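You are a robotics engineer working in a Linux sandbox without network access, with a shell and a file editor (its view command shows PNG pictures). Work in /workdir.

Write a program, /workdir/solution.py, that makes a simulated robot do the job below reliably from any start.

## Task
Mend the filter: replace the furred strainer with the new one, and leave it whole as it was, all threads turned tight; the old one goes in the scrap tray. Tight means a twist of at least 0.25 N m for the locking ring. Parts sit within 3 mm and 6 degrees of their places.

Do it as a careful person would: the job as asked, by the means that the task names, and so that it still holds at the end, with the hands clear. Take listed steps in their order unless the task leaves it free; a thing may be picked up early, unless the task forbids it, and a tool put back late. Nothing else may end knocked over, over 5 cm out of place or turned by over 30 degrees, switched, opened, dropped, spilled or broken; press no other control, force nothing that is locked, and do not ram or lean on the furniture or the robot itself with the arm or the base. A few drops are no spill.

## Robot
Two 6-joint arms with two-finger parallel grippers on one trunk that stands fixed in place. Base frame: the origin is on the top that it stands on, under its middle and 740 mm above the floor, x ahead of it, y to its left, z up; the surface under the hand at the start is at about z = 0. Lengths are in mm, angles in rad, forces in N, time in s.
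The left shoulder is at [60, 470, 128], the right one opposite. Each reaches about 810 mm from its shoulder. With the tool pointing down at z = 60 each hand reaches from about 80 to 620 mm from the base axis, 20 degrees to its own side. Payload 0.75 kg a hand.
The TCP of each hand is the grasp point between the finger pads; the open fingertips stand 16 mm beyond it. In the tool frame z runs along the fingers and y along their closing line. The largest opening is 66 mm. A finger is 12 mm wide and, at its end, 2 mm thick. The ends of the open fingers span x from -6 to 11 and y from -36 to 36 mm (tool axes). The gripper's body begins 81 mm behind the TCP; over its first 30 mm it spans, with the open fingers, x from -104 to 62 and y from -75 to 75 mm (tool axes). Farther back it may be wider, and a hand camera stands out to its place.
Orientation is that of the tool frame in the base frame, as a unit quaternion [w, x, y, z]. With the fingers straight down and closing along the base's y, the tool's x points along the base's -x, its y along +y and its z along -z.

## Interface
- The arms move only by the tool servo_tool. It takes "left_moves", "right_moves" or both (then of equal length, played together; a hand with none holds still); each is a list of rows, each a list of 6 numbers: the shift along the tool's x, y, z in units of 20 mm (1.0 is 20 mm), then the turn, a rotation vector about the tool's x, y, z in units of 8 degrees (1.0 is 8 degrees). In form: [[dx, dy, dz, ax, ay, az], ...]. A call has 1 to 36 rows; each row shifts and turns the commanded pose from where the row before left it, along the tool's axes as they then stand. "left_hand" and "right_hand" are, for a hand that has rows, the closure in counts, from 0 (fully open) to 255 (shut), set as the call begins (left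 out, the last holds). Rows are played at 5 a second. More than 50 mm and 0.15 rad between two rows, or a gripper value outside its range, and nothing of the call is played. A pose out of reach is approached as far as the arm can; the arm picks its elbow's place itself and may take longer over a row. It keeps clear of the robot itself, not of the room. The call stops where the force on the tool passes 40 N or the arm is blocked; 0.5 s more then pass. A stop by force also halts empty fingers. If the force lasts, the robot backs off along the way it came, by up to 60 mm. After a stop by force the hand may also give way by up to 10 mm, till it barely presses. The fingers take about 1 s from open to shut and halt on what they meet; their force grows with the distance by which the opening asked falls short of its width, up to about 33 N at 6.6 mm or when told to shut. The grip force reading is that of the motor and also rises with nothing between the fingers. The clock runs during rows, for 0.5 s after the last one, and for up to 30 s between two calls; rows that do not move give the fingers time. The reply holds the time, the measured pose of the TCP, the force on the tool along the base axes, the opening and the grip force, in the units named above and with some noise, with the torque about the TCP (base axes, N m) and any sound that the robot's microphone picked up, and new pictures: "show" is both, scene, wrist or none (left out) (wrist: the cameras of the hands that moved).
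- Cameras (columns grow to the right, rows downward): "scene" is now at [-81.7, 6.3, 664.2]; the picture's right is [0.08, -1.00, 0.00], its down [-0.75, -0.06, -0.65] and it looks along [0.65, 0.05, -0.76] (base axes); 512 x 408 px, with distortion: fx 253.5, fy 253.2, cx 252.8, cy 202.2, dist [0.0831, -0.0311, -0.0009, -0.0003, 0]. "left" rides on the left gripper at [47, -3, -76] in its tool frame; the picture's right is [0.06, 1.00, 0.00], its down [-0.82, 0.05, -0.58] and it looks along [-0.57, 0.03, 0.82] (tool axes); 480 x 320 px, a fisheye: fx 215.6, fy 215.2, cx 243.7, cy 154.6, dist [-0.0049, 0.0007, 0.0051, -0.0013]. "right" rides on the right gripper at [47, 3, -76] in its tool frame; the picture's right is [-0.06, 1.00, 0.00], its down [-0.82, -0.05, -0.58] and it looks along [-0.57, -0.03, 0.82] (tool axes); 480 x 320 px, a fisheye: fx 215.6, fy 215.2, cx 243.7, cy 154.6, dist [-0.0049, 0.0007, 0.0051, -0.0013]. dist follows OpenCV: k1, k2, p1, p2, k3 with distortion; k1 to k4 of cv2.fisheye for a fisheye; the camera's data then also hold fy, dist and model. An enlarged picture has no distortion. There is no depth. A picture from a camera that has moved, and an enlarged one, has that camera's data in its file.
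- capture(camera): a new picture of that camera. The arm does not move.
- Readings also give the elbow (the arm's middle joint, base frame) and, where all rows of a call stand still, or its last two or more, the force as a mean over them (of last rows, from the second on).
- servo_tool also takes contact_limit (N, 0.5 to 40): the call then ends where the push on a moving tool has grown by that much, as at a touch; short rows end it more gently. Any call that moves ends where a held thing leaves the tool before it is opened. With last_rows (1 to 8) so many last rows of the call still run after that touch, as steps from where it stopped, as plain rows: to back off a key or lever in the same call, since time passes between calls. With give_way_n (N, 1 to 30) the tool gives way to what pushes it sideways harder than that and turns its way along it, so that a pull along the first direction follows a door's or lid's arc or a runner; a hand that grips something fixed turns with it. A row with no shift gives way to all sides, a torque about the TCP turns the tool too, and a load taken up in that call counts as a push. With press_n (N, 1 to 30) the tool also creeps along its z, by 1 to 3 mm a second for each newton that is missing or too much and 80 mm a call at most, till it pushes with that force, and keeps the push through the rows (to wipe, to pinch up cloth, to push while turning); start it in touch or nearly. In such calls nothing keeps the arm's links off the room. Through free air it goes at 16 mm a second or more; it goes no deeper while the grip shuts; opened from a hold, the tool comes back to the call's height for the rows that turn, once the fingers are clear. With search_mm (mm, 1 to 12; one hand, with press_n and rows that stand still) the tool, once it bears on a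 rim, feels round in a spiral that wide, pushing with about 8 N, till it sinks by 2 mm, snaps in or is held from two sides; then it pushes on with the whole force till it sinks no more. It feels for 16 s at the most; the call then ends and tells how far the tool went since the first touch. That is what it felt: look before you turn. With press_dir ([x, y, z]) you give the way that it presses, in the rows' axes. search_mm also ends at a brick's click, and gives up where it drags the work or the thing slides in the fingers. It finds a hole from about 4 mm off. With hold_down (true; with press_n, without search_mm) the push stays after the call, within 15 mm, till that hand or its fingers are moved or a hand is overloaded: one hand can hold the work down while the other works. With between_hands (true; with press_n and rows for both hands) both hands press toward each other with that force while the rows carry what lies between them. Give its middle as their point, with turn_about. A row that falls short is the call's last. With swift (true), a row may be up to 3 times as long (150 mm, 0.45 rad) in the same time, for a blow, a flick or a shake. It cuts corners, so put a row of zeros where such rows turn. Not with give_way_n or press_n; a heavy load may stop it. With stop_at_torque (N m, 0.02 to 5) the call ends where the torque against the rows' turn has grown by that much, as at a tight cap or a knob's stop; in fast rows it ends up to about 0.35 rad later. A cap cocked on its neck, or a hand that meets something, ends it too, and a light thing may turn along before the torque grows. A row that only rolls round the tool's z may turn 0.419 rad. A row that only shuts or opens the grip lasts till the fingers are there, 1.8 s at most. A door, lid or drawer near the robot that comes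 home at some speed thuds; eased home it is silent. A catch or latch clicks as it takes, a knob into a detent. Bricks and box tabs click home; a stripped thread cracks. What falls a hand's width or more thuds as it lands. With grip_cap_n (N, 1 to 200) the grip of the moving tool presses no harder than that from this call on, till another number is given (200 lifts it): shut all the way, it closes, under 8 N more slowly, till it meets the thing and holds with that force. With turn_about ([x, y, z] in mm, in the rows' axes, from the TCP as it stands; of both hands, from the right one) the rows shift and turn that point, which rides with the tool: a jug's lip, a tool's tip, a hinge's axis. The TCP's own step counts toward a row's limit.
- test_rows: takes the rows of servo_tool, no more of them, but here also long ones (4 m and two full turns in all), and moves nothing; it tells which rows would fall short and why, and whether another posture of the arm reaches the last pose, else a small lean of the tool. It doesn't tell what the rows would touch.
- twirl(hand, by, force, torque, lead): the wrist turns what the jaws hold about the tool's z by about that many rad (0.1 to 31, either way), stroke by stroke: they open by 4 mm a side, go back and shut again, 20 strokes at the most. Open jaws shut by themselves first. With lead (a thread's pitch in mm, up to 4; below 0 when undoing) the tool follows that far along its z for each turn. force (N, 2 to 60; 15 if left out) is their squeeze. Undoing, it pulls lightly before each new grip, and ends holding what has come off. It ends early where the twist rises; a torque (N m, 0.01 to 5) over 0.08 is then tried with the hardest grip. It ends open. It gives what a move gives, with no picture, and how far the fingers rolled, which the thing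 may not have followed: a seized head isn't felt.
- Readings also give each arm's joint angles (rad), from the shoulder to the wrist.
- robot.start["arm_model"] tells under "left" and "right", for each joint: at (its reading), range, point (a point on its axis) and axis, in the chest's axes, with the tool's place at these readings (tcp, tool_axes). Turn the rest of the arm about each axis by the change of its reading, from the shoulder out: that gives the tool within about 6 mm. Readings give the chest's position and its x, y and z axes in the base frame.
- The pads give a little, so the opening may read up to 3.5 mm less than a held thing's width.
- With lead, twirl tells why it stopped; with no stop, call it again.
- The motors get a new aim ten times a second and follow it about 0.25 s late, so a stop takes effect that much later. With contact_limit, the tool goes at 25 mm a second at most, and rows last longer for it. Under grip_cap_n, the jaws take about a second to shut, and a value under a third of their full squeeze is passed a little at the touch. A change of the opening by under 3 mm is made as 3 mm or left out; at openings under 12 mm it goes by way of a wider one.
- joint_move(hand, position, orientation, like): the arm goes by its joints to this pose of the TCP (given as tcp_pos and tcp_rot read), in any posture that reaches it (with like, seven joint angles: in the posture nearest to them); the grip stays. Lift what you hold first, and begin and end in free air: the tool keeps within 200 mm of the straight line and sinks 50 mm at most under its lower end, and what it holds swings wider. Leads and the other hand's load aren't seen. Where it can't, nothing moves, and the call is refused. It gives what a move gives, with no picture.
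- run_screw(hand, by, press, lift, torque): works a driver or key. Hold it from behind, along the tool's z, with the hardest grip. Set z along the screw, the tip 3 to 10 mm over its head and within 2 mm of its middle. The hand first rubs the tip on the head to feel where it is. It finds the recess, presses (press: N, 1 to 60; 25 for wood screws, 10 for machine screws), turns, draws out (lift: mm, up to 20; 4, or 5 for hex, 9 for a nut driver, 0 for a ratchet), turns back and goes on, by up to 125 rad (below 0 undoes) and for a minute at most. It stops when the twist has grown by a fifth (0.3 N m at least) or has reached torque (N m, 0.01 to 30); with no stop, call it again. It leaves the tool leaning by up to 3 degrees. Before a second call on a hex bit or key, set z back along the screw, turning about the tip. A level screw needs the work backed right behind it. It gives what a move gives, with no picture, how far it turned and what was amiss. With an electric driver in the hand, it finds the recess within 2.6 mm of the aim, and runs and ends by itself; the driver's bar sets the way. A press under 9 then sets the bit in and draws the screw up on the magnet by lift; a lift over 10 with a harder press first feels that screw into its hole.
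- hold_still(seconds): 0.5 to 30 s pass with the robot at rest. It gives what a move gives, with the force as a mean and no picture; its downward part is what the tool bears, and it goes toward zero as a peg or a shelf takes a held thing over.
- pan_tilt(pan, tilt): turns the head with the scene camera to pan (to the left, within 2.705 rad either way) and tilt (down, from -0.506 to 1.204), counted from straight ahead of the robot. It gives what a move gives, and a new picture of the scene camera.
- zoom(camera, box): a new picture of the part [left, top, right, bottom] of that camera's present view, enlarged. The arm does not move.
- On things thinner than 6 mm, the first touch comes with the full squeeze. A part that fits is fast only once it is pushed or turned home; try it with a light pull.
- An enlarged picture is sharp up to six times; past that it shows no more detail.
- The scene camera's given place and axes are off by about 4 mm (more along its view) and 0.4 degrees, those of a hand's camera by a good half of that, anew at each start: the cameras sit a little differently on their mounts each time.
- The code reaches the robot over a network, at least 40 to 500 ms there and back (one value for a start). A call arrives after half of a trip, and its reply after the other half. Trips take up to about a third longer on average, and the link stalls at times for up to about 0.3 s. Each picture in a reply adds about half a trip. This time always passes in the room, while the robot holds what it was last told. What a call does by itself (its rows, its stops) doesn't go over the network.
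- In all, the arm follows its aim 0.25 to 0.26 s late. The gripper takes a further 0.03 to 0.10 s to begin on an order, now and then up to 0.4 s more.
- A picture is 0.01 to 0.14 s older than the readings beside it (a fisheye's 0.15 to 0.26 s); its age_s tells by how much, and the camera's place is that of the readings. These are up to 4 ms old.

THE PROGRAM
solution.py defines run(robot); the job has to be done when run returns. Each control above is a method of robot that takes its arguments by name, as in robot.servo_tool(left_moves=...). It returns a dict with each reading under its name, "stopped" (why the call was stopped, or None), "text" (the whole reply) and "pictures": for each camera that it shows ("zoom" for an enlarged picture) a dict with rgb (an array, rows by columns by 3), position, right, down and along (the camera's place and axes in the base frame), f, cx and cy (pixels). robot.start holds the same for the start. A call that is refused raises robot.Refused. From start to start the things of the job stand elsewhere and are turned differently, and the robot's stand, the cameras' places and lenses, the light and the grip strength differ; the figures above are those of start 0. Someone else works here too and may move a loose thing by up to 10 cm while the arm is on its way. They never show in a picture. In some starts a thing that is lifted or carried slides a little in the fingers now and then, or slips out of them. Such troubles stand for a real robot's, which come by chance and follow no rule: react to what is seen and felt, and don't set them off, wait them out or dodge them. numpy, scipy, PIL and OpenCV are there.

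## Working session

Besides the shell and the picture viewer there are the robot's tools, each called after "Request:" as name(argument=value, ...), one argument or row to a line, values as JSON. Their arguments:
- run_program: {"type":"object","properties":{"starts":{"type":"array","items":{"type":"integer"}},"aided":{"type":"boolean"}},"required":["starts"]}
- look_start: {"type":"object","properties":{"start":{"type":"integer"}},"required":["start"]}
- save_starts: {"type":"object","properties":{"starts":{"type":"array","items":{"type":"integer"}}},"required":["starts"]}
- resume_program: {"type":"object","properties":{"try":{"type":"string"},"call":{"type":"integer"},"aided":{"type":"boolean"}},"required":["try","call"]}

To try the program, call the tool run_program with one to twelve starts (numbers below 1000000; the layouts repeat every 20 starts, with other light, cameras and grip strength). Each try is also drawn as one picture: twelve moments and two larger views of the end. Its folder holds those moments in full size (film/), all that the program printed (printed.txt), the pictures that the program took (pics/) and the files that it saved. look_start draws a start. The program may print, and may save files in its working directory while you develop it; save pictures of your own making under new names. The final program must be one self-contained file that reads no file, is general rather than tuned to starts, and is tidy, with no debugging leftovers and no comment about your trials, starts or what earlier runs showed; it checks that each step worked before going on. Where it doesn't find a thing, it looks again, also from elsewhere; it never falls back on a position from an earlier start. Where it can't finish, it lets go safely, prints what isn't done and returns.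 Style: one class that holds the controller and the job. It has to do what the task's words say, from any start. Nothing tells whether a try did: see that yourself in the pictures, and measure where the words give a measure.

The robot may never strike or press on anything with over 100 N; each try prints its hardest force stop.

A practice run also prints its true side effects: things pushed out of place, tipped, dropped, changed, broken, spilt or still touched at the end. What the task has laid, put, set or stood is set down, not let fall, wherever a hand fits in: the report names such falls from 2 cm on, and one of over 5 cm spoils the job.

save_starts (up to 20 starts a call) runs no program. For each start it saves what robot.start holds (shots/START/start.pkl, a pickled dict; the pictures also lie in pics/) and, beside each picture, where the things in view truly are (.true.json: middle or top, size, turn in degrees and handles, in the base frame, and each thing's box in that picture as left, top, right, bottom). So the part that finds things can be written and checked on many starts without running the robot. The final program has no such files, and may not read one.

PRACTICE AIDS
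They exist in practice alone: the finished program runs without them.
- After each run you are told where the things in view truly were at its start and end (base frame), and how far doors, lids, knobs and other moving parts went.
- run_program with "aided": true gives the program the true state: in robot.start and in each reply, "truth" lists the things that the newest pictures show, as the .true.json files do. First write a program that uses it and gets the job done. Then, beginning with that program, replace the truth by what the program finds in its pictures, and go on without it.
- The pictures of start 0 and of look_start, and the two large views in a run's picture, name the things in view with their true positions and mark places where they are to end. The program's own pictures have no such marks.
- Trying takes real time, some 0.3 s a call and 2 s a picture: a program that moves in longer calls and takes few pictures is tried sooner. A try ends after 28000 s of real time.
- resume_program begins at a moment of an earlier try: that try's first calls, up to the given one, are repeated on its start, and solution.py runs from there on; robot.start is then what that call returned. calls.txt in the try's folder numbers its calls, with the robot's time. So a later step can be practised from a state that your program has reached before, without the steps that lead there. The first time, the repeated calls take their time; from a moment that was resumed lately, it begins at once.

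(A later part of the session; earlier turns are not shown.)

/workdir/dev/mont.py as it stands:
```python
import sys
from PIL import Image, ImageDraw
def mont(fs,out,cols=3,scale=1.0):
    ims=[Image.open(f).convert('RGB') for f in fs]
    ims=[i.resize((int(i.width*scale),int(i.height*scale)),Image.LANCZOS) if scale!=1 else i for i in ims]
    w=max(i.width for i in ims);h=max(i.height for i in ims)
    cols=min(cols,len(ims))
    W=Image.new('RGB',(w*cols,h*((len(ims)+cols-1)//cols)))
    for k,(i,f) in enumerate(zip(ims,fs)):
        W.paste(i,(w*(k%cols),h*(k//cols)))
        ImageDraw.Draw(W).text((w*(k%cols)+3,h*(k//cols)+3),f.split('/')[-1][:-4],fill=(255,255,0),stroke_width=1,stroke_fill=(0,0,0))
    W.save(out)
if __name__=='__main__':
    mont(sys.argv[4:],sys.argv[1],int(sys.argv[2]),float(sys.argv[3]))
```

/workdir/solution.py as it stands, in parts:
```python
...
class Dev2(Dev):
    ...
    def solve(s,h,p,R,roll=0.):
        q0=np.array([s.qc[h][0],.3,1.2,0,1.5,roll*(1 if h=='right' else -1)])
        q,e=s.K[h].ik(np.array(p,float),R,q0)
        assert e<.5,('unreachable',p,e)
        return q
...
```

```bash
cd /workdir
cat > dev/core.py <<'EOF'
import cv2
import numpy as np
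from scipy.ndimage import gaussian_filter1d, map_coordinates
from scipy.optimize import least_squares
from scipy.spatial.transform import Rotation

HANDS = ("left", "right")
JOINTS = [0, 1, 3, 4, 5, 6]
UP = np.array([0.0, 0.0, 1.0])
POINTING_DOWN = np.diag([-1.0, 1.0, -1.0])
FRICTION_LAG = np.array([5.0, 12.0, 9.0, 2.0, 2.0, 2.0]) * 1e-3
FINGER_EDGES = (((7.0, -0.16, 16.05), (-0.5, -0.22, 15.96)),
                ((-3.0, 0.16, 12.3), (-18.6, 4.53, -30.0)),
                ((12.3, 11.02, -5.0), (8.6, 2.64, 14.0)))
FINGER_HULL = np.array([[-3, -1, 17], [10, -1, 17], [10, 4, 17], [-3, 4, 17],
                        [-27, 5, -50], [20, 5, -50], [22, 36, -50], [-27, 36, -50]], float)


def turn(vector):
    return cv2.Rodrigues(np.asarray(vector, float))[0]


def turn_of(matrix):
    return Rotation.from_matrix(matrix).as_rotvec()


def unit(v):
    return v / np.linalg.norm(v, axis=-1, keepdims=True)


def frame(position=(0, 0, 0), axes=np.eye(3)):
    pose = np.eye(4)
    pose[:3, :3], pose[:3, 3] = axes, position
    return pose


def moved(pose, points):
    return np.asarray(points, float) @ pose[:3, :3].T + pose[:3, 3]


def nudged(pose, x):
    """The pose shifted by x[:3] (mm) and turned by x[3:] (hundredths of a rad) in its own axes."""
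    return pose @ frame(x[:3], turn(np.asarray(x[3:]) / 100))


def gap(a, b):
    """Shift and turn, in outer axes, that lead from pose a to pose b."""
    return np.r_[b[:3, 3] - a[:3, 3], turn_of(b[:3, :3] @ a[:3, :3].T)]


inverse = np.linalg.inv


def camera_pose(picture):
    axes = np.array([picture["right"], picture["down"], picture["along"]], float).T
    return frame(picture["position"], Rotation.from_matrix(axes).as_matrix())


def project(picture, points):
    """Pixels of points that are given in the camera's axes."""
    x, y, z = np.moveaxis(points, -1, 0)
    k = picture.get("dist")
    if picture.get("model") == "fisheye":
        r = np.hypot(x, y) + 1e-9
        t = np.arctan2(r, z)
        g = t * np.polyval([k[3], k[2], k[1], k[0], 1], t * t) / r
        a, b = x * g, y * g
    else:
        a, b = x / np.maximum(z, 1.0), y / np.maximum(z, 1.0)
        if k is not None:
            r2 = np.minimum(a * a + b * b, 2.5)
            g = np.polyval([k[4], k[1], k[0], 1], r2)
            a, b = (a * g + 2 * k[2] * a * b + k[3] * (r2 + 2 * a * a),
                    b * g + k[2] * (r2 + 2 * b * b) + 2 * k[3] * a * b)
    return np.stack([a * picture["f"] + picture["cx"], b * picture.get("fy", picture["f"]) + picture["cy"]], -1)


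def plate_outline(eye, n=24):
    half, height, r = (70.0, 55.0), 10.0, 2.0
    parts = []
    for axis, sign in ((0, 1), (0, -1), (1, 1), (1, -1)):
        out, along = sign * np.eye(3)[axis], np.eye(3)[1 - axis]
        near = eye @ out > half[axis]
        line = out * (half[axis] - r) + UP * (r if near else height - r)
        line = line + np.linspace(-1, 1, n)[:, None] * along * (half[1 - axis] - 6)
        normal = unit(np.cross(along, line - eye))
        normal *= np.sign(normal @ (out - UP if near else out + UP))[:, None]
        parts.append(np.stack([line + r * normal, np.tile(along, (n, 1)), normal], 1))
    return np.concatenate(parts)


def circle_outline(eye, r, z, side=0, n=48):
    a = np.arange(n) * 2 * np.pi / n
    out = np.c_[np.cos(a), np.sin(a), 0 * a]
    points = out * r + UP * z
    keep = side * ((eye - points) * out).sum(1) >= 0
    return np.stack([points, np.cross(UP, out), out], 1)[keep]


def hidden(eye, points, r, low, high):
    ray = points - eye
    rise = np.where(np.abs(ray[:, 2]) < 1e-9, 1e-9, ray[:, 2])
    a, b = np.sort(np.clip([(low - eye[2]) / rise, (high - eye[2]) / rise], 0, 1), axis=0)
    t = np.clip(-(ray[:, :2] @ eye[:2]) / ((ray[:, :2] ** 2).sum(1) + 1e-9), a, b)
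    return (b > a) & (np.linalg.norm(eye[:2] + t[:, None] * ray[:, :2], axis=1) < r)


def find_edges(image, pixels, normals, reach):
    """For each pixel, how far along its normal the image falls most steeply, and how steeply."""
    steps = np.arange(-reach - 3, reach + 3.01, 0.5)
    line = pixels[:, None] + steps[:, None] * normals[:, None]
    across = (normals[:, ::-1] * [-1, 1])[:, None]
    profile = np.mean([map_coordinates(image, np.moveaxis(line + side * across, -1, 0)[::-1], order=1, mode="nearest")
                       for side in (-1.5, 0, 1.5)], axis=0)
    fall = -2 * gaussian_filter1d(profile, 2.0, axis=1, order=1)[:, 6:-6]
    best = np.clip(fall.argmax(1), 1, fall.shape[1] - 2)
    a, b, c = (fall[np.arange(len(best)), best + i] for i in (-1, 0, 1))
    return steps[6 + best] + 0.25 * np.clip((a - c) / (a - 2 * b + c - 1e-12), -2, 2), b


def blueness(picture):
    rgb = cv2.GaussianBlur(picture["rgb"].astype(np.float32), (0, 0), 0.6)
    return 3 * (rgb[..., 2] - rgb[..., 1]) / (rgb.sum(2) + 30)


def darkness(picture):
    return -cv2.GaussianBlur(picture["rgb"].astype(np.float32).mean(2), (0, 0), 0.6) / 600


def fit_outline(picture, pose, outline, reaches, prior, blocked=None):
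    """Refine the pose of a thing in the camera's axes. outline(eye, reach) lists (image, edge points)."""
    size = np.array(picture["rgb"].shape[1::-1])
    x = np.zeros(6)
    for reach in reaches:
        now = nudged(pose, x)
        px = max(2, int(round(reach * picture["f"] / 500)))
        found, wanted = [], 0
        for image, edge in outline(inverse(now)[:3, 3], reach):
            at, ahead, out = (project(picture, moved(now, edge[:, 0] + 0.1 * d)) for d in (0, edge[:, 1], edge[:, 2]))
            normal = unit(ahead - at + 1e-12)[:, ::-1] * [-1, 1]
            normal *= np.sign(((out - at) * normal).sum(1))[:, None]
            keep = (at > 4).all(1) & (at < size - 5).all(1)
            if blocked is not None:
                keep[keep] = ~blocked[at[keep, 1].astype(int), at[keep, 0].astype(int)]
            if keep.any():
                shift, steep = find_edges(image, at[keep], normal[keep], px)
                rows = np.c_[edge[keep, 0], normal[keep], at[keep] + shift[:, None] * normal[keep]]
                found.append(rows[steep > 0.006])
                wanted += keep.sum()
        found = np.concatenate(found) if found else np.zeros((0, 7))
        if len(found) < 10:
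            return pose, 0, 0.0

        def misses(y):
            return ((project(picture, moved(nudged(pose, y), found[:, :3])) - found[:, 5:]) * found[:, 3:5]).sum(1)

        scale = max(0.4, px / 8)

        def cost(y):
            m = misses(y)
            return np.r_[np.sign(m) * np.sqrt(np.log1p((m / scale) ** 2)), y / prior]

        x = least_squares(cost, x, method="lm", max_nfev=200, xtol=1e-4, ftol=1e-4).x
    good = int((np.abs(misses(x)) < 0.8).sum())
    picture.setdefault("marks", []).append((project(picture, moved(nudged(pose, x), found[:, :3])), found[:, 5:]))
    return nudged(pose, x), good, good / wanted


class Core:
    def __init__(self, robot):
        self.robot = robot
        self.reading = start = robot.start
        chest = frame(start["chest position"], np.array(start["chest axes"]).T)
        self.arm, self.mount, self.lens = {}, {}, dict(start["pictures"])
        self.offset, self.aim, self.way, self.lag, self.doubt = {}, {}, {}, {}, {}
        for hand in HANDS:
            model = start["arm_model"][hand]
            axes = Rotation.from_matrix(np.array(model["tool_axes"]).T).as_matrix()
            self.arm[hand] = dict(at=np.array(model["at"])[JOINTS], range=np.array(model["range"])[JOINTS],
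                                  point=moved(chest, np.array(model["point"])[JOINTS]),
                                  axis=unit(np.array(model["axis"])[JOINTS] @ chest[:3, :3].T),
                                  tool=chest @ frame(model["tcp"], axes))
            self.mount[hand] = inverse(self.read_pose(hand)) @ camera_pose(self.lens[hand])
            self.offset[hand] = np.zeros(6)
            self.way[hand] = np.zeros(6)
            self.lag[hand] = np.c_[np.zeros(6), FRICTION_LAG]
            self.doubt[hand] = np.array([np.diag([5e-3, 0.3 * lag]) ** 2 for lag in FRICTION_LAG])
            self.aim[hand] = self.joints(hand)
        self.head = None

    # ---- kinematics ----

    def forward(self, hand, q, jacobian=False):
        arm, pose, points, axes = self.arm[hand], np.eye(4), [], []
        for point, axis, angle in zip(arm["point"], arm["axis"], q - arm["at"]):
            points.append(moved(pose, point))
            axes.append(pose[:3, :3] @ axis)
            step = turn(axis * angle)
            pose = pose @ frame(point - step @ point, step)
        pose = pose @ arm["tool"]
        if jacobian:
            return pose, np.r_[np.cross(axes, pose[:3, 3] - points).T, np.transpose(axes)]
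        return pose

    def backward(self, hand, goal, q):
        """Joint angles near q for the pose, and by how much they miss it."""
        weight = np.array([1, 1, 1, 200, 200, 200.0])
        for _ in range(60):
            pose, jacobian = self.forward(hand, q, True)
            miss, jacobian = gap(pose, goal) * weight, jacobian * weight[:, None]
            size = np.linalg.norm(miss)
            if size < 0.01:
                break
            step = np.linalg.solve(jacobian.T @ jacobian + np.eye(6) * (1 + size), jacobian.T @ miss)
            q = np.clip(q + step * min(1, 0.4 / np.abs(step).max()), *self.arm[hand]["range"].T)
        return q, size

    def read_pose(self, hand):
        w, x, y, z = self.reading[hand + "_tcp_rot"]
        return frame(self.reading[hand + "_tcp_pos"], Rotation.from_quat([x, y, z, w]).as_matrix())

    def joints(self, hand):
        q = np.array(self.reading[hand + "_joint angles"])[JOINTS]
        pose, jacobian = self.forward(hand, q, True)
        jacobian = jacobian[:3]
        miss = self.read_pose(hand)[:3, 3] - pose[:3, 3]
        return q + jacobian.T @ np.linalg.solve(jacobian @ jacobian.T + np.eye(3) * 5e3, miss) + self.offset[hand]

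    def pose(self, hand):
        return self.forward(hand, self.joints(hand))

    def opening(self, hand):
        return self.reading[hand + "_opening"]

    # ---- motion ----

    def call(self, name, **arguments):
        reply = getattr(self.robot, name)(**arguments)
        if "left_tcp_pos" in reply:
            self.reading = reply
        return reply

    def rows_to(self, hand, aims):
        rows, q = [], self.aim[hand]
        pose = self.forward(hand, q)
        for aim in aims:
            span = gap(pose, self.forward(hand, aim))
            n = int(max(np.linalg.norm(span[:3]) / 40, np.linalg.norm(span[3:]) / 0.13, np.abs(aim - q).max() / 0.2)) + 1
            for i in range(n):
                last, pose = pose, self.forward(hand, q + (aim - q) * (i + 1) / n)
                step = gap(np.eye(4), inverse(last) @ pose)
                rows.append([float(v) for v in np.r_[step[:3] / 20, step[3:] / np.radians(8)]])
            q = aim
        self.aim[hand] = q
        return rows

    def send(self, hand, rows, grip=None, **options):
        if grip is not None:
            options[hand + "_hand"] = int(grip)
        for i in range(0, len(rows), 36):
            reply = self.call("servo_tool", **{hand + "_moves": rows[i:i + 36]}, **options)
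            if reply["stopped"]:
                self.forget_aim(hand)
                return reply["stopped"]
        return None

    def forget_aim(self, hand):
        self.aim[hand] = self.joints(hand) - self.offset[hand]
        self.way[hand] = np.zeros(6)
        self.doubt[hand][:, 0, 0] += 1e-2 ** 2

    def follow(self, hand, path, free=True, **options):
        """Lead the joints through the path, aiming ahead of each by what its friction holds back."""
        lag, begin = self.lag[hand], self.joints(hand)
        q, aim, aims, driven = begin, self.aim[hand], [], np.zeros(6, bool)
        for goal in path:
            going = np.abs(goal - q) > 5e-4
            self.way[hand] = np.where(going, np.sign(goal - q), self.way[hand])
            q = np.where(going, goal, q)
            aim = np.where(going, q - self.offset[hand] + lag[:, 0] + self.way[hand] * lag[:, 1], aim)
            aims.append(aim)
            driven |= going
        stopped = self.send(hand, self.rows_to(hand, aims), **options)
        if free and not stopped:
            trail = self.aim[hand] - (self.joints(hand) - self.offset[hand])
            drift = 2e-3 + 0.02 * np.abs(q - begin)[:5].max()
            for j in np.flatnonzero(driven):
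                doubt = self.doubt[hand][j] + np.diag([drift, 0.3 * drift * FRICTION_LAG[j] / 1e-2]) ** 2
                h = np.array([1, self.way[hand][j]])
                gain = doubt @ h / (h @ doubt @ h + 1e-3 ** 2)
                lag[j] += gain * (trail[j] - h @ lag[j])
                lag[j, 1] = np.clip(lag[j, 1], 0.3 * FRICTION_LAG[j], 2.0 * FRICTION_LAG[j])
                self.doubt[hand][j] = doubt - np.outer(gain, h @ doubt)
        return stopped

    def line(self, hand, goals, step=20.0):
        """Joint path along straight lines through the poses."""
        q, path = self.joints(hand), []
        pose = self.forward(hand, q)
        for goal in goals:
            span = gap(pose, goal)
            n = int(max(np.linalg.norm(span[:3]) / step, np.linalg.norm(span[3:]) / 0.1)) + 1
            for t in np.arange(1, n + 1) / n:
                q, miss = self.backward(hand, frame(pose[:3, 3] + t * span[:3], turn(t * span[3:]) @ pose[:3, :3]), q)
                assert miss < 1, ("out of reach", goal, miss)
                path.append(q)
            pose = goal
        return path

    def go(self, hand, *goals, step=25.0, **options):
        return self.follow(hand, self.line(hand, goals, step), **options)

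    def settle(self, hand, goal, within=0.6, tip=0.0, rounds=10):
        """Bring the tool's point `tip` (along z) to rest at its goal."""
        point = np.array([0, 0, tip]) if np.isscalar(tip) else tip
        for i in range(rounds):
            pose = self.pose(hand)
            miss = moved(goal, point) - moved(pose, point)
            lean = np.linalg.norm(gap(pose, goal)[3:])
            if np.linalg.norm(miss * [1, 1, 0.5]) < within and lean < 0.014:
                break
            if lean < 0.012:
                q = self.joints(hand)
                _, jacobian = self.forward(hand, q, True)
                lever = jacobian[:3, :3] + np.cross(jacobian[3:, :3].T, pose[:3, :3] @ point).T
                q[:3] += lever.T @ np.linalg.solve(lever @ lever.T + np.eye(3) * 300, miss)
                self.follow(hand, [q])
            else:
                self.go(hand, goal)
        self.debug("settle", i, miss.round(2), round(np.degrees(lean), 2))

    def heading(self, hand, place):
        way = np.asarray(place)[:2] - self.arm[hand]["point"][0, :2]
        return np.arctan2(way[1], way[0])

    def tool_at(self, hand, place, lean=0.0, roll=0.0):
        axes = turn(UP * self.heading(hand, place)) @ turn([0, -lean, 0]) @ POINTING_DOWN @ turn(UP * roll)
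        return frame(place, axes)

    def grip(self, hand, width, **options):
        count = int(np.clip(round(255 * (1 - width / 66)), 0, 255))
        self.send(hand, [[0.0] * 6], grip=count, **options)
        return self.opening(hand)

    # ---- vision ----

    def enlarge(self, camera, points, margin=8):
        """An enlarged picture of points that are given in the camera's axes."""
        lens = self.lens[camera]
        size = lens["rgb"].shape[1::-1]
        pixels = project(lens, points)
        low, high = np.clip(pixels.min(0) - margin, 0, size), np.clip(pixels.max(0) + margin, 0, size)
        return self.call("zoom", camera=camera, box=[int(v) for v in (*low, *high)])["pictures"]["zoom"]

    def calibrate_mount(self, hand):
        edges = []
        for a, b in np.array(FINGER_EDGES):
            points = np.linspace(a, b, 14) + [0, self.opening(hand) / 2, 0]
            edges.append(np.stack([points, np.tile(unit(b - a), (14, 1)), np.zeros((14, 3))], 1))
        edges[0][:, 2], edges[1][:, 2], edges[2][:, 2] = [0, -1, 0], [0, -1, 0], [1, 0, 0]
        edge = np.concatenate(edges)
        edge = np.r_[edge, edge * [1, -1, 1]]
        seen = inverse(self.mount[hand])
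        picture = self.enlarge(hand, moved(seen, edge[:, 0]), 14)
        image = darkness(picture)
        fitted, good, share = fit_outline(picture, seen, lambda eye, reach: [(image, edge)], (35, 20, 8, 4, 3),
                                          np.array([4, 4, 4, 0.25, 0.25, 0.25]))
        self.debug("mount", hand, gap(self.mount[hand], inverse(fitted)) * [1, 1, 1, 57, 57, 57], good, share, picture=picture)
        self.mount[hand] = inverse(fitted)

    def finger_mask(self, hand, picture):
        mask = np.zeros(picture["rgb"].shape[:2], np.uint8)
        for side in (1, -1):
            hull = (FINGER_HULL + [0, self.opening(hand) / 2, 0]) * [1, side, 1]
            pixels = project(picture, moved(inverse(self.mount[hand]), hull))
            cv2.fillConvexPoly(mask, cv2.convexHull(np.clip(pixels, -5e3, 5e3).astype(np.int32)), 1)
        return mask > 0

    def look(self, hand, top=155, cap=False, rough=False):
        seen = inverse(self.pose(hand) @ self.mount[hand]) @ self.head
        corners = [[x, y, 5] for x in (-70, 70) for y in (-55, 55)] + [[0, 0, 140 if cap else 60]]
        picture = self.enlarge(hand, moved(seen, corners), 20 if rough else 8)
        image = blueness(picture)

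        def outline(eye, reach):
            edge = plate_outline(eye)
            edge = edge[~(hidden(eye, edge[:, 0], 23, 50, top) | hidden(eye, edge[:, 0], 32, 10, 76))]
            return [(image, edge)] + ([(image, circle_outline(eye, 13, 142, -1))] if cap and reach <= 15 else [])

        fitted, good, share = fit_outline(picture, seen, outline, (60, 30, 15, 8, 4, 3) if rough else (15, 8, 4, 3),
                                          np.array([30, 30, 30, 5, 5, 5]) if rough else np.array([5, 5, 5, 1, 1, 1]),
                                          self.finger_mask(hand, picture))
        pose = self.head @ inverse(self.mount[hand] @ fitted)
        self.debug("look", hand, gap(self.pose(hand), pose) * [1, 1, 1, 57, 57, 57], good, share, picture=picture)
        q = self.joints(hand)
        self.offset[hand] += self.backward(hand, pose, q)[0] - q
        return picture
EOF
cat > dev/dbg.py <<'EOF'

import pickle, os
np.set_printoptions(precision=2, suppress=True, linewidth=170)
class Dbg:
    ncall = 0; npic = 0; truth = None
    def debug(self, *a, picture=None):
        tag = ''
        if picture is not None:
            I = cv2.resize(picture['rgb'][:, :, ::-1], None, fx=1.5, fy=1.5, interpolation=cv2.INTER_CUBIC)
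            for m, t in picture.get('marks', []):
                for q in t: cv2.circle(I, tuple(int(x) for x in (q * 1.5 + .25).round()), 1, (0, 255, 0), -1)
                for q in m: cv2.circle(I, tuple(int(x) for x in (q * 1.5 + .25).round()), 1, (0, 0, 255), -1)
            os.makedirs('dbg', exist_ok=True); self.npic += 1
            tag = 'dbg/%03d_%d.jpg' % (self.ncall, self.npic); cv2.imwrite(tag, I, [1, 90])
        print('[%d]' % self.ncall, *[round(x, 2) if isinstance(x, float) else x for x in a], tag)
    def call(self, name, **k):
        r = super().call(name, **k); self.ncall += 1
        for t in r.get('truth') or []: self.truth[t['name']] = t
        if r.get('stopped'): print('[%d] STOPPED' % self.ncall, name, r['stopped'])
        extra = [l for l in r['text'].split('\n') if l and not l.startswith(('clock', 'left', 'right', 'chest', 'head pan')) and 'f, cx and cy' not in l]
        if extra: print('[%d] TEXT' % self.ncall, name, extra)
        return r
    def rep(self, h, tag=''):
        p = self.pose(h); r = self.reading
        print('[%d]' % self.ncall, tag, 'p', p[:3, 3] - (np.r_[self.head[:2, 3], 0] if self.head is not None else 0), 'z', np.degrees(p[:2, 2]), 'q6 %.2f' % self.joints(h)[5], 'F', r[h + '_contact_force'], 'M', r[h + '_moment'], 'op', r[h + '_opening'], r[h + '_finger_force'])
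    def tr(self, *names):
        for t in self.reading.get('truth', []):
            if any(n in t['name'] for n in names): print('    T', t['name'], t.get('centre'), 'yaw', t.get('yaw'), 'tilt', t.get('tilt'), t.get('foot_top_z'))
    def checkpoint(self, name):
        pickle.dump({k: v for k, v in self.__dict__.items() if k != 'robot'}, open(name + '.pkl', 'wb'))
        print('CHECKPOINT', name, 'call', self.ncall)
    @classmethod
    def restore(cls, robot, path):
        s = cls.__new__(cls); s.__dict__.update(pickle.load(open('/workdir/runs/' + path + '.pkl', 'rb'))); s.robot = robot
        return s
    @classmethod
    def fresh(cls, robot):
        s = cls(robot); s.truth = {t['name']: t for t in robot.start.get('truth', [])}
        return s
    def side(self, h=None, P=None, r=60):
        """scene zoom round the filter or P"""
        P = self.head[:3, 3] + [0, 0, 100] if P is None else np.array(P, float)
        pts = P + np.array([[0, 0, r * 1.5], [0, 0, -r * 1.5], [r, r, 0], [-r, -r, 0], [r, -r, 0], [-r, r, 0]])
        cam = camera_pose(self.lens['scene']) if h is None else self.pose(h) @ self.mount[h]
        return self.enlarge(h or 'scene', moved(inverse(cam), pts), 2)
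EOF
cat > dev/e5.py <<'EOF'
class D(Dbg,Core): pass
def run(robot):
    d=D.fresh(robot)
    t=d.truth['inlet filter head']; c=np.r_[t['centre'][:2],0.]
    d.head=frame(c,turn(UP*np.radians(t['yaw'])))
    h='right'
    u=turn(UP*d.heading(h,c))[:,0]
    # left hand as an observer
    ul=turn(UP*d.heading('left',c))[:,0]
    d.go('left',d.tool_at('left',c-170*ul+UP*170,.6)); d.calibrate_mount('left'); d.look('left',cap=True,rough=True)
    d.go('left',d.tool_at('left',c-140*ul+UP*130,.8));d.look('left',cap=True)
    d.go(h,d.tool_at(h,c-100*u+UP*200))
    d.calibrate_mount(h)
    d.look(h,cap=True,rough=True)
    g=d.tool_at(h,c-70*u+UP*90)
    d.go(h,g); d.settle(h,g); d.look(h,cap=True)
    g=d.tool_at(h,c+UP*88)
    d.go(h,g,step=10); d.settle(h,g); d.look(h); d.settle(h,g); d.look(h)
    g=d.tool_at(h,c+UP*75)
    d.go(h,g,step=4); d.settle(h,g); d.look(h); d.rep(h)
    d.side('left',r=50)
    d.checkpoint('atring')
    d.grip(h,0); d.rep(h,'shut'); d.side('left',r=50)
    d.grip(h,66)
    for i in range(3):
        r=d.call('twirl',hand=h,by=-3.0,force=30,lead=-2); print(r['text'] if i==0 else ''); d.rep(h)
        d.side('left',r=50); d.call('capture',camera='scene'); d.tr('ring','head','bowl')
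EOF
cat dev/core.py dev/dbg.py dev/e5.py > solution.py
```

```text
(no output)
```

Request:
run_program(
  starts=[6],
  aided=true,
)

```text
start 6: the program ran to its end; ended at 165 s after 49 calls; force stops 0; side effects: wf bowl is still touched; wf ring is still touched; picture: runs/007_start6/film.png
truly, at the start (base frame, mm): inlet filter head middle [272.0, -14.0, 36.0], turned -104.0 degrees; new strainer middle [252.0, 274.0, 43.0], turned -99.0 degrees; centring cap middle [272.0, -14.0, 136.0], turned -104.0 degrees; filter bowl middle [272.0, -14.0, 103.0], turned -104.0 degrees; locking ring middle [272.0, -14.0, 54.0], turned -104.0 degrees; furred strainer middle [272.0, -14.0, 97.0], turned -104.0 degrees; scrap top [337.0, -236.0, 4.0], turned -90.0 degrees; scrap tray middle [337.0, -236.0, 13.0], turned -90.0 degrees; cartridge tray middle [320.0, 319.0, 7.0], turned -99.0 degrees; filter leaflet middle [610.0, 48.0, 133.0], turned -90.0 degrees
truly, at the end (base frame, mm): inlet filter head middle [251.0, -17.0, 36.0], turned -50.0 degrees; new strainer middle [252.0, 274.0, 43.0], turned -99.0 degrees; centring cap middle [251.0, -17.0, 136.0], turned -51.0 degrees; filter bowl middle [251.0, -17.0, 103.0], turned -50.0 degrees; locking ring middle [251.0, -17.0, 55.0], turned -48.0 degrees; furred strainer middle [251.0, -17.0, 97.0], turned -51.0 degrees; scrap top [337.0, -236.0, 4.0], turned -90.0 degrees; scrap tray middle [337.0, -236.0, 13.0], turned -90.0 degrees; cartridge tray middle [320.0, 319.0, 7.0], turned -99.0 degrees; filter leaflet middle [610.0, 48.0, 133.0], turned -90.0 degrees
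.9 33.3
[41] STOPPED twirl the grip shut on nothing
[41] TEXT twirl ['fingers rolled: 0.0', 'strokes: 0', 'stopped: the grip shut on nothing']
clock: 40.5
left_tcp_pos: [221.5, 119.8, 120.3]
left_tcp_rot: [0.313, 0.504, 0.78, -0.199]
left_contact_force: [0.0, -0.2, -0.3]
left_mean force: [0.07, 0.02, 0.63]
left_moment: [-0.08, -0.02, 0.05]
left_opening: 65.9
left_finger_force: 0.1
left_joint angles: [1.136, -0.197, 0.0, 2.363, 0.012, 0.215, -0.023]
left_elbow: [59.9, 470.0, 434.1]
right_tcp_pos: [264.3, -15.3, 80.7]
right_tcp_rot: [-0.017, -0.515, 0.857, -0.004]
right_contact_force: [0.0, 0.2, 4.9]
right_mean force: [1.49, 6.09, 15.97]
right_moment: [-0.01, 0.01, -0.03]
right_opening: 37.4
right_finger_force: 33.3
right_joint angles: [1.143, 0.572, 0.0, 1.225, 0.012, 1.377, 0.058]
right_elbow: [148.1, -277.1, 348.1]
chest position: [-0.1, -0.1, 128.0]
chest axes: [[1.0, 0.0, 0.0], [0.0, 1.0, 0.0], [0.0, 0.0, 1.0]]
head pan, tilt: [0.012, 1.028]
fingers rolled: 0.0
strokes: 0
stopped: the grip shut on nothing
[41]  p [-3.1  -7.08 81.49] z [-1.76 -3.52] q6 -0.00 F [0.0, 0.2, 4.9] M [-0.01, 0.01, -0.03] op 37.4 33.3
[43] TEXT capture ['taken']
    T inlet filter head [272.0, -14.0, 36.0] yaw -104.0 tilt 0 [0.0, 71.0]
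    T centring cap [272.0, -14.0, 136.0] yaw -104.0 tilt 0 [128.0, 143.0]
    T filter bowl [272.0, -14.0, 103.0] yaw -104.0 tilt 0 [54.0, 152.0]
    T locking ring [272.0, -14.0, 55.0] yaw -104.0 tilt 0 [45.0, 64.0]
[44] TEXT twirl ['fingers rolled: -2.67', 'strokes: 5']

[44]  p [-18.4    5.74  82.31] z [-2.1  -3.34] q6 -3.10 F [0.6, 0.7, -0.2] M [-0.04, 0.04, -0.06] op 65.7 0.1
[46] TEXT capture ['taken']
    T inlet filter head [251.0, -17.0, 36.0] yaw -50.0 tilt 0 [0.0, 71.0]
    T centring cap [251.0, -17.0, 136.0] yaw -51.0 tilt 0 [128.0, 143.0]
    T filter bowl [251.0, -17.0, 103.0] yaw -50.0 tilt 0 [54.0, 152.0]
    T locking ring [251.0, -17.0, 54.0] yaw -50.0 tilt 0 [45.0, 64.0]
[47] STOPPED twirl the grip shut on nothing
[47] TEXT twirl ['fingers rolled: -0.122', 'strokes: 1', 'stopped: the grip shut on nothing']

[47]  p [-17.29   2.78  80.62] z [-1.69 -4.39] q6 -0.79 F [-1.3, -4.4, 0.5] M [0.06, -0.02, 0.05] op 48.1 33.1
[49] TEXT capture ['taken']
    T inlet filter head [251.0, -17.0, 36.0] yaw -50.0 tilt 0 [0.0, 71.0]
    T centring cap [251.0, -17.0, 136.0] yaw -51.0 tilt 0 [128.0, 143.0]
    T filter bowl [251.0, -17.0, 103.0] yaw -50.0 tilt 0 [54.0, 152.0]
    T locking ring [251.0, -17.0, 55.0] yaw -48.0 tilt 0 [45.0, 64.0]
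```

```bash
cd /workdir; R=runs/007_start6; head -32 $R/printed.txt | cut -c1-170; ls $R/dbg $R/pics/*.png | tr '\n' ' '; python3 dev/mont.py /tmp/a.png 4 .53 $R/dbg/*.jpg;  python3 dev/mont.py /tmp/b.png 3 1 $(ls $R/pics/*zoom.png | tail -5)
```

```text
[2] mount left [-0.23 -1.33  0.3  -0.42 -0.07  0.24] 81 0.96 dbg/002_1.jpg
[3] look left [-3.34 -2.54  4.93 -1.3  -0.55 -0.59] 88 0.89 dbg/003_2.jpg
[5] look left [ 0.71  0.28 -0.8   0.13 -0.15  0.12] 77 0.78 dbg/005_3.jpg
[7] mount right [-1.86  4.76 -1.32  0.    0.04  0.31] 84 1.0 dbg/007_4.jpg
[8] look right [ 4.8  -4.29  0.99 -2.62  0.44  3.1 ] 96 0.92 dbg/008_5.jpg
[9] settle 0 [ 0.11 -0.16  0.36] 0.58 
[10] look right [-0.58 -2.57  1.35  0.7   0.   -0.26] 73 0.81 dbg/010_6.jpg
[20] settle 9 [-0.18  0.03  0.11] 0.32 
[21] look right [-0.64  1.63 -0.46 -0.2   0.06 -0.06] 48 1.0 dbg/021_7.jpg
[23] settle 2 [-0.29  0.52 -0.06] 0.61 
[24] look right [-0.02  0.47  0.19 -0.04  0.01  0.02] 49 1.0 dbg/024_8.jpg
[35] settle 9 [-0.41 -1.29 -4.49] 0.7 
[36] look right [ 0.2  -0.53  0.27 -0.01 -0.07 -0.03] 46 1.0 dbg/036_9.jpg
[36]  p [ 0.5   0.67 79.66] z [0.35 0.58] q6 -0.00 F [-0.5, -0.2, 32.9] M [-0.9, 0.34, 0.06] op 65.9 0.0
CHECKPOINT atring call 37
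[38] shut p [ 0.4   0.66 79.68] z [0.31 0.51] q6 -0.00 F [-2.0, 1.3, 36.4] M [-0.76, 0.38, 0.0] op 55.9 33.3
[41] STOPPED twirl the grip shut on nothing
[41] TEXT twirl ['fingers rolled: 0.0', 'strokes: 0', 'stopped: the grip shut on nothing']
clock: 40.5
left_tcp_pos: [221.5, 119.8, 120.3]
left_tcp_rot: [0.313, 0.504, 0.78, -0.199]
left_contact_force: [0.0, -0.2, -0.3]
left_mean force: [0.07, 0.02, 0.63]
left_moment: [-0.08, -0.02, 0.05]
left_opening: 65.9
left_finger_force: 0.1
left_joint angles: [1.136, -0.197, 0.0, 2.363, 0.012, 0.215, -0.023]
left_elbow: [59.9, 470.0, 434.1]
right_tcp_pos: [264.3, -15.3, 80.7]
right_tcp_rot: [-0.017, -0.515, 0.857, -0.004]
right_contact_force: [0.0, 0.2, 4.9]
right_mean force: [1.49, 6.09, 15.97]
runs/007_start6/pics/000_left.png runs/007_start6/pics/000_right.png runs/007_start6/pics/000_scene.png runs/007_start6/pics/002_zoom.png runs/007_start6/pics/003_zoom.png runs/007_start6/pics/006_zoom.png runs/007_start6/pics/008_zoom.png runs/007_start6/pics/009_zoom.png runs/007_start6/pics/012_zoom.png runs/007_start6/pics/025_zoom.png runs/007_start6/pics/028_zoom.png runs/007_start6/pics/042_zoom.png runs/007_start6/pics/043_zoom.png runs/007_start6/pics/045_zoom.png runs/007_start6/pics/049_zoom.png runs/007_start6/pics/050_scene.png runs/007_start6/pics/053_zoom.png runs/007_start6/pics/054_scene.png runs/007_start6/pics/057_zoom.png runs/007_start6/pics/058_scene.png  runs/007_start6/dbg: 002_1.jpg 003_2.jpg 005_3.jpg 007_4.jpg 008_5.jpg 010_6.jpg 021_7.jpg 024_8.jpg 036_9.jpg 
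```

View /tmp/a.png

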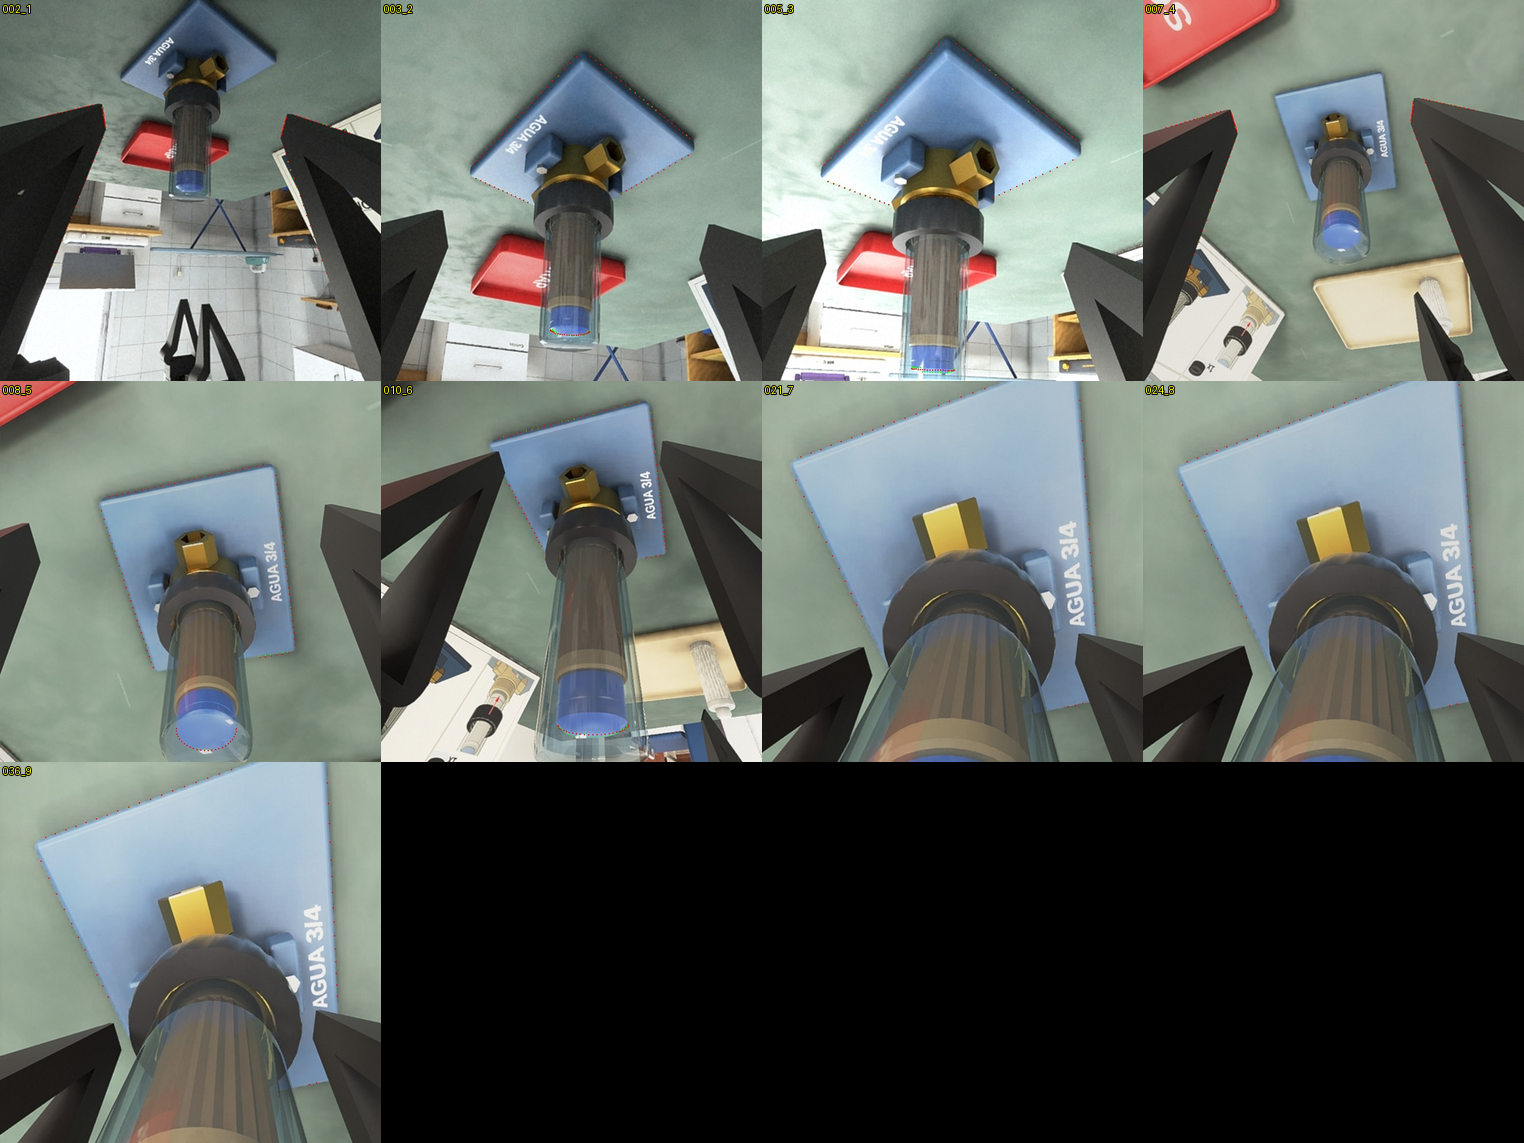

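View /tmp/b.png

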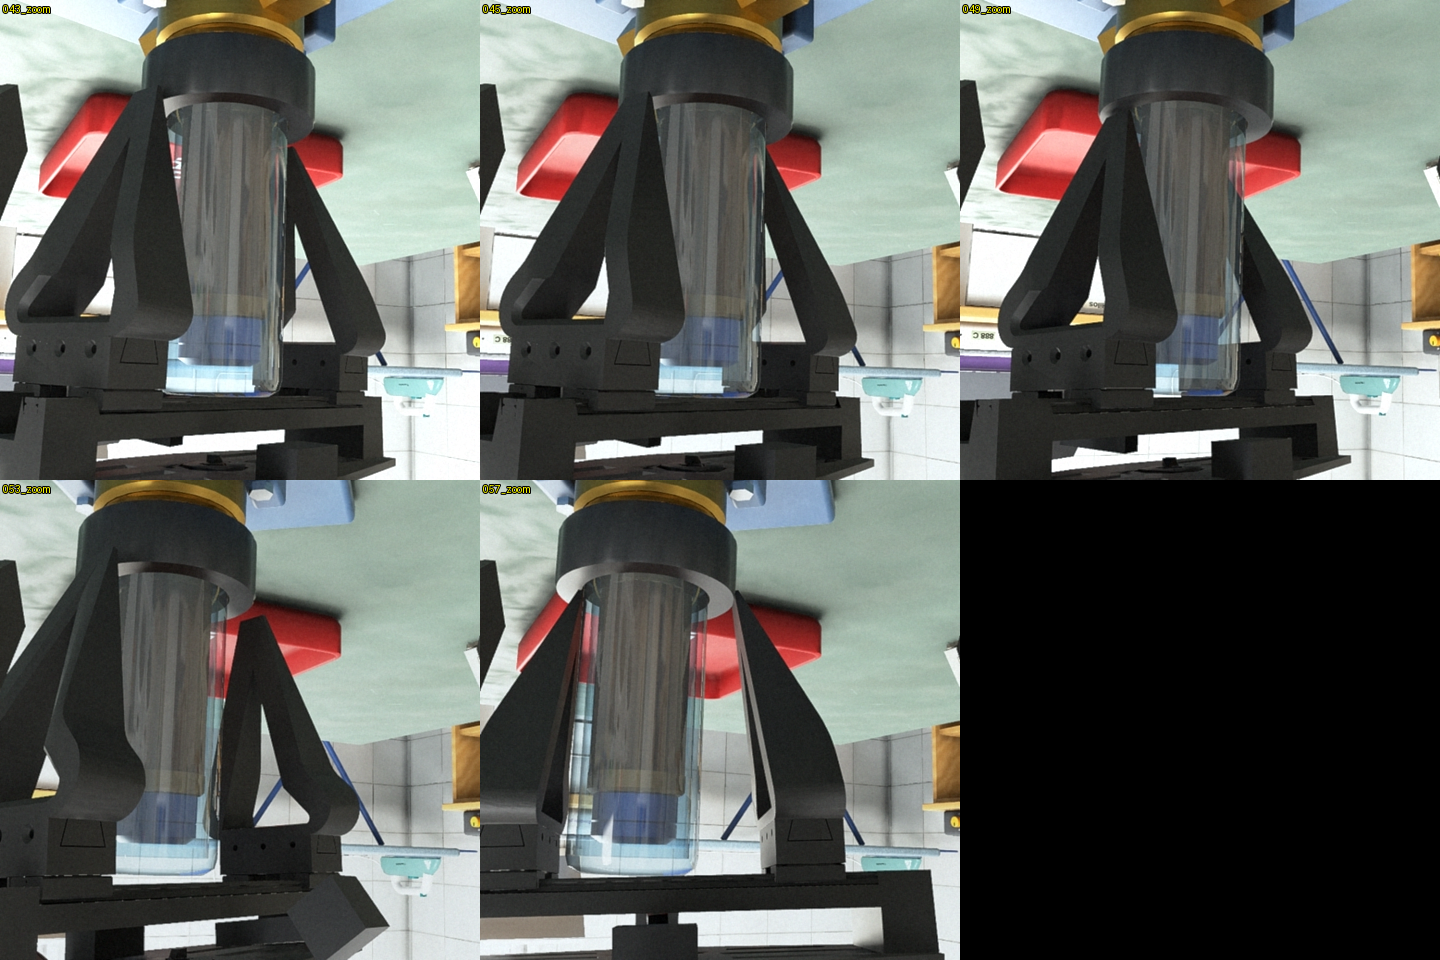

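```bash
cd /workdir
cat > dev/e6.py <<'EOF'
class D(Dbg,Core):
    def at_ring(d,h,psi,z=56,back=0,lean=np.radians(40)):
        c=np.r_[d.head[:2,3],z]
        R=turn(UP*(d.heading(h,c)+psi))
        axes=R@turn([0,-lean,0])@POINTING_DOWN
        return frame(c-axes@[3,0,11+back],axes)
def run(robot):
    d=D.fresh(robot)
    t=d.truth['inlet filter head']; c=np.r_[t['centre'][:2],0.]
    d.head=frame(c,turn(UP*np.radians(t['yaw'])))
    h='right'
    u=turn(UP*d.heading(h,c))[:,0]
    ul=turn(UP*d.heading('left',c))[:,0]
    d.go('left',d.tool_at('left',c-170*ul+UP*170,.6)); d.calibrate_mount('left'); d.look('left',cap=True,rough=True)
    d.go('left',d.tool_at('left',c-140*ul+UP*130,.8));d.look('left',cap=True)
    d.go(h,d.tool_at(h,c-100*u+UP*200))
    d.calibrate_mount(h)
    d.look(h,cap=True,rough=True)
    d.go(h,d.at_ring(h,0,100,70)); d.look(h,cap=True)
    g=d.at_ring(h,-.6,back=30); d.go(h,g); d.look(h,cap=True)
    g=d.at_ring(h,-.6); d.go(h,g,step=6); d.settle(h,g,1.); d.look(h,cap=True); d.settle(h,g,1.); d.rep(h)
    d.side('left',r=50)
    d.checkpoint('atring')
    d.grip(h,0); d.rep(h,'shut'); d.side('left',r=50)
    for psi in np.r_[np.arange(-.57,-.4,.03),np.arange(-.35,.7,.15)]:
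        d.go(h,d.at_ring(h,psi),free=False,show='scene'); d.rep(h,'%.2f'%psi); d.tr('ring','head')
    d.side('left',r=50)
EOF
cat dev/core.py dev/dbg.py dev/e6.py > solution.py
```

```text
(no output)
```

Request:
run_program(
  starts=[6],
  aided=true,
)

```text
start 6: the program ran to its end; ended at 37 s after 32 calls; force stops 0; side effects: wf ring is still touched; picture: runs/008_start6/film.png
truly, at the start (base frame, mm): inlet filter head middle [272.0, -14.0, 36.0], turned -104.0 degrees; new strainer middle [252.0, 274.0, 43.0], turned -99.0 degrees; centring cap middle [272.0, -14.0, 136.0], turned -104.0 degrees; filter bowl middle [272.0, -14.0, 103.0], turned -104.0 degrees; locking ring middle [272.0, -14.0, 54.0], turned -104.0 degrees; furred strainer middle [272.0, -14.0, 97.0], turned -104.0 degrees; scrap top [337.0, -236.0, 4.0], turned -90.0 degrees; scrap tray middle [337.0, -236.0, 13.0], turned -90.0 degrees; cartridge tray middle [320.0, 319.0, 7.0], turned -99.0 degrees; filter leaflet middle [610.0, 48.0, 133.0], turned -90.0 degrees
truly, at the end (base frame, mm): inlet filter head middle [271.0, -14.0, 36.0], turned -104.0 degrees; new strainer middle [252.0, 274.0, 43.0], turned -99.0 degrees; centring cap middle [271.0, -14.0, 136.0], turned -104.0 degrees; filter bowl middle [271.0, -14.0, 103.0], turned -104.0 degrees; locking ring middle [271.0, -14.0, 55.0], turned -36.0 degrees; furred strainer middle [271.0, -14.0, 97.0], turned -104.0 degrees; scrap top [337.0, -236.0, 4.0], turned -90.0 degrees; scrap tray middle [337.0, -236.0, 13.0], turned -90.0 degrees; cartridge tray middle [320.0, 319.0, 7.0], turned -99.0 degrees; filter leaflet middle [610.0, 48.0, 133.0], turned -90.0 degrees
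0] yaw -104.0 tilt 0 [0.0, 71.0]
    T centring cap [272.0, -14.0, 136.0] yaw -104.0 tilt 0 [128.0, 143.0]
    T locking ring [272.0, -14.0, 55.0] yaw -94.0 tilt 0 [45.0, 64.0]
[25] -0.35 p [-1.96 -3.83 66.45] z [26.61 25.77] q6 1.19 F [0.2, 1.8, 1.1] M [-0.07, 0.13, -0.14] op 56.8 33.4
    T inlet filter head [272.0, -14.0, 36.0] yaw -104.0 tilt 0 [0.0, 71.0]
    T centring cap [272.0, -14.0, 136.0] yaw -104.0 tilt 0 [128.0, 143.0]
    T locking ring [272.0, -14.0, 55.0] yaw -90.0 tilt 0 [45.0, 64.0]
[26] -0.20 p [-1.04 -3.7  67.46] z [22.35 29.73] q6 0.86 F [1.3, 3.2, 1.0] M [-0.21, -0.03, -0.13] op 56.8 32.8
    T inlet filter head [272.0, -14.0, 36.0] yaw -104.0 tilt 0 [0.0, 71.0]
    T centring cap [272.0, -14.0, 136.0] yaw -104.0 tilt 0 [128.0, 143.0]
    T locking ring [272.0, -14.0, 55.0] yaw -81.0 tilt 0 [45.0, 64.0]
[27] -0.05 p [ 1.37 -4.2  68.45] z [17.68 32.67] q6 0.25 F [1.2, 3.4, 1.0] M [-0.38, -0.49, -0.07] op 56.8 33.0
    T inlet filter head [272.0, -14.0, 36.0] yaw -104.0 tilt 0 [0.0, 71.0]
    T centring cap [272.0, -14.0, 136.0] yaw -104.0 tilt 0 [128.0, 143.0]
    T locking ring [272.0, -14.0, 55.0] yaw -71.0 tilt 0 [45.0, 64.0]
[28] 0.10 p [ 3.62 -5.55 68.42] z [12.88 34.7 ] q6 -0.47 F [-1.4, -5.7, 2.4] M [-0.17, -0.62, -0.06] op 56.8 33.4
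    T inlet filter head [271.0, -14.0, 36.0] yaw -104.0 tilt 0 [0.0, 71.0]
    T centring cap [271.0, -14.0, 136.0] yaw -104.0 tilt 0 [128.0, 143.0]
    T locking ring [271.0, -14.0, 55.0] yaw -62.0 tilt 0 [45.0, 64.0]
[29] 0.25 p [ 4.89 -6.35 67.38] z [ 7.51 36.15] q6 -0.97 F [-2.1, -8.3, 4.7] M [-0.07, -0.62, -0.01] op 56.8 32.9
    T inlet filter head [271.0, -14.0, 36.0] yaw -104.0 tilt 0 [0.0, 71.0]
    T centring cap [271.0, -14.0, 136.0] yaw -104.0 tilt 0 [128.0, 143.0]
    T locking ring [271.0, -14.0, 55.0] yaw -53.0 tilt 0 [45.0, 64.0]
[30] 0.40 p [ 5.38 -6.35 67.12] z [ 2.08 36.89] q6 -1.25 F [-2.5, -6.3, 1.2] M [-0.05, -0.77, -0.08] op 56.8 32.9
    T inlet filter head [271.0, -14.0, 36.0] yaw -104.0 tilt 0 [0.0, 71.0]
    T centring cap [271.0, -14.0, 136.0] yaw -104.0 tilt 0 [128.0, 143.0]
    T locking ring [271.0, -14.0, 55.0] yaw -45.0 tilt 0 [45.0, 64.0]
[31] 0.55 p [ 5.51 -5.92 66.87] z [-3.49 36.64] q6 -1.41 F [-1.9, -4.9, 0.5] M [0.16, -0.74, -0.16] op 56.8 33.0
    T inlet filter head [271.0, -14.0, 36.0] yaw -104.0 tilt 0 [0.0, 71.0]
    T centring cap [271.0, -14.0, 136.0] yaw -104.0 tilt 0 [128.0, 143.0]
    T locking ring [271.0, -14.0, 55.0] yaw -36.0 tilt 0 [45.0, 64.0]
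```

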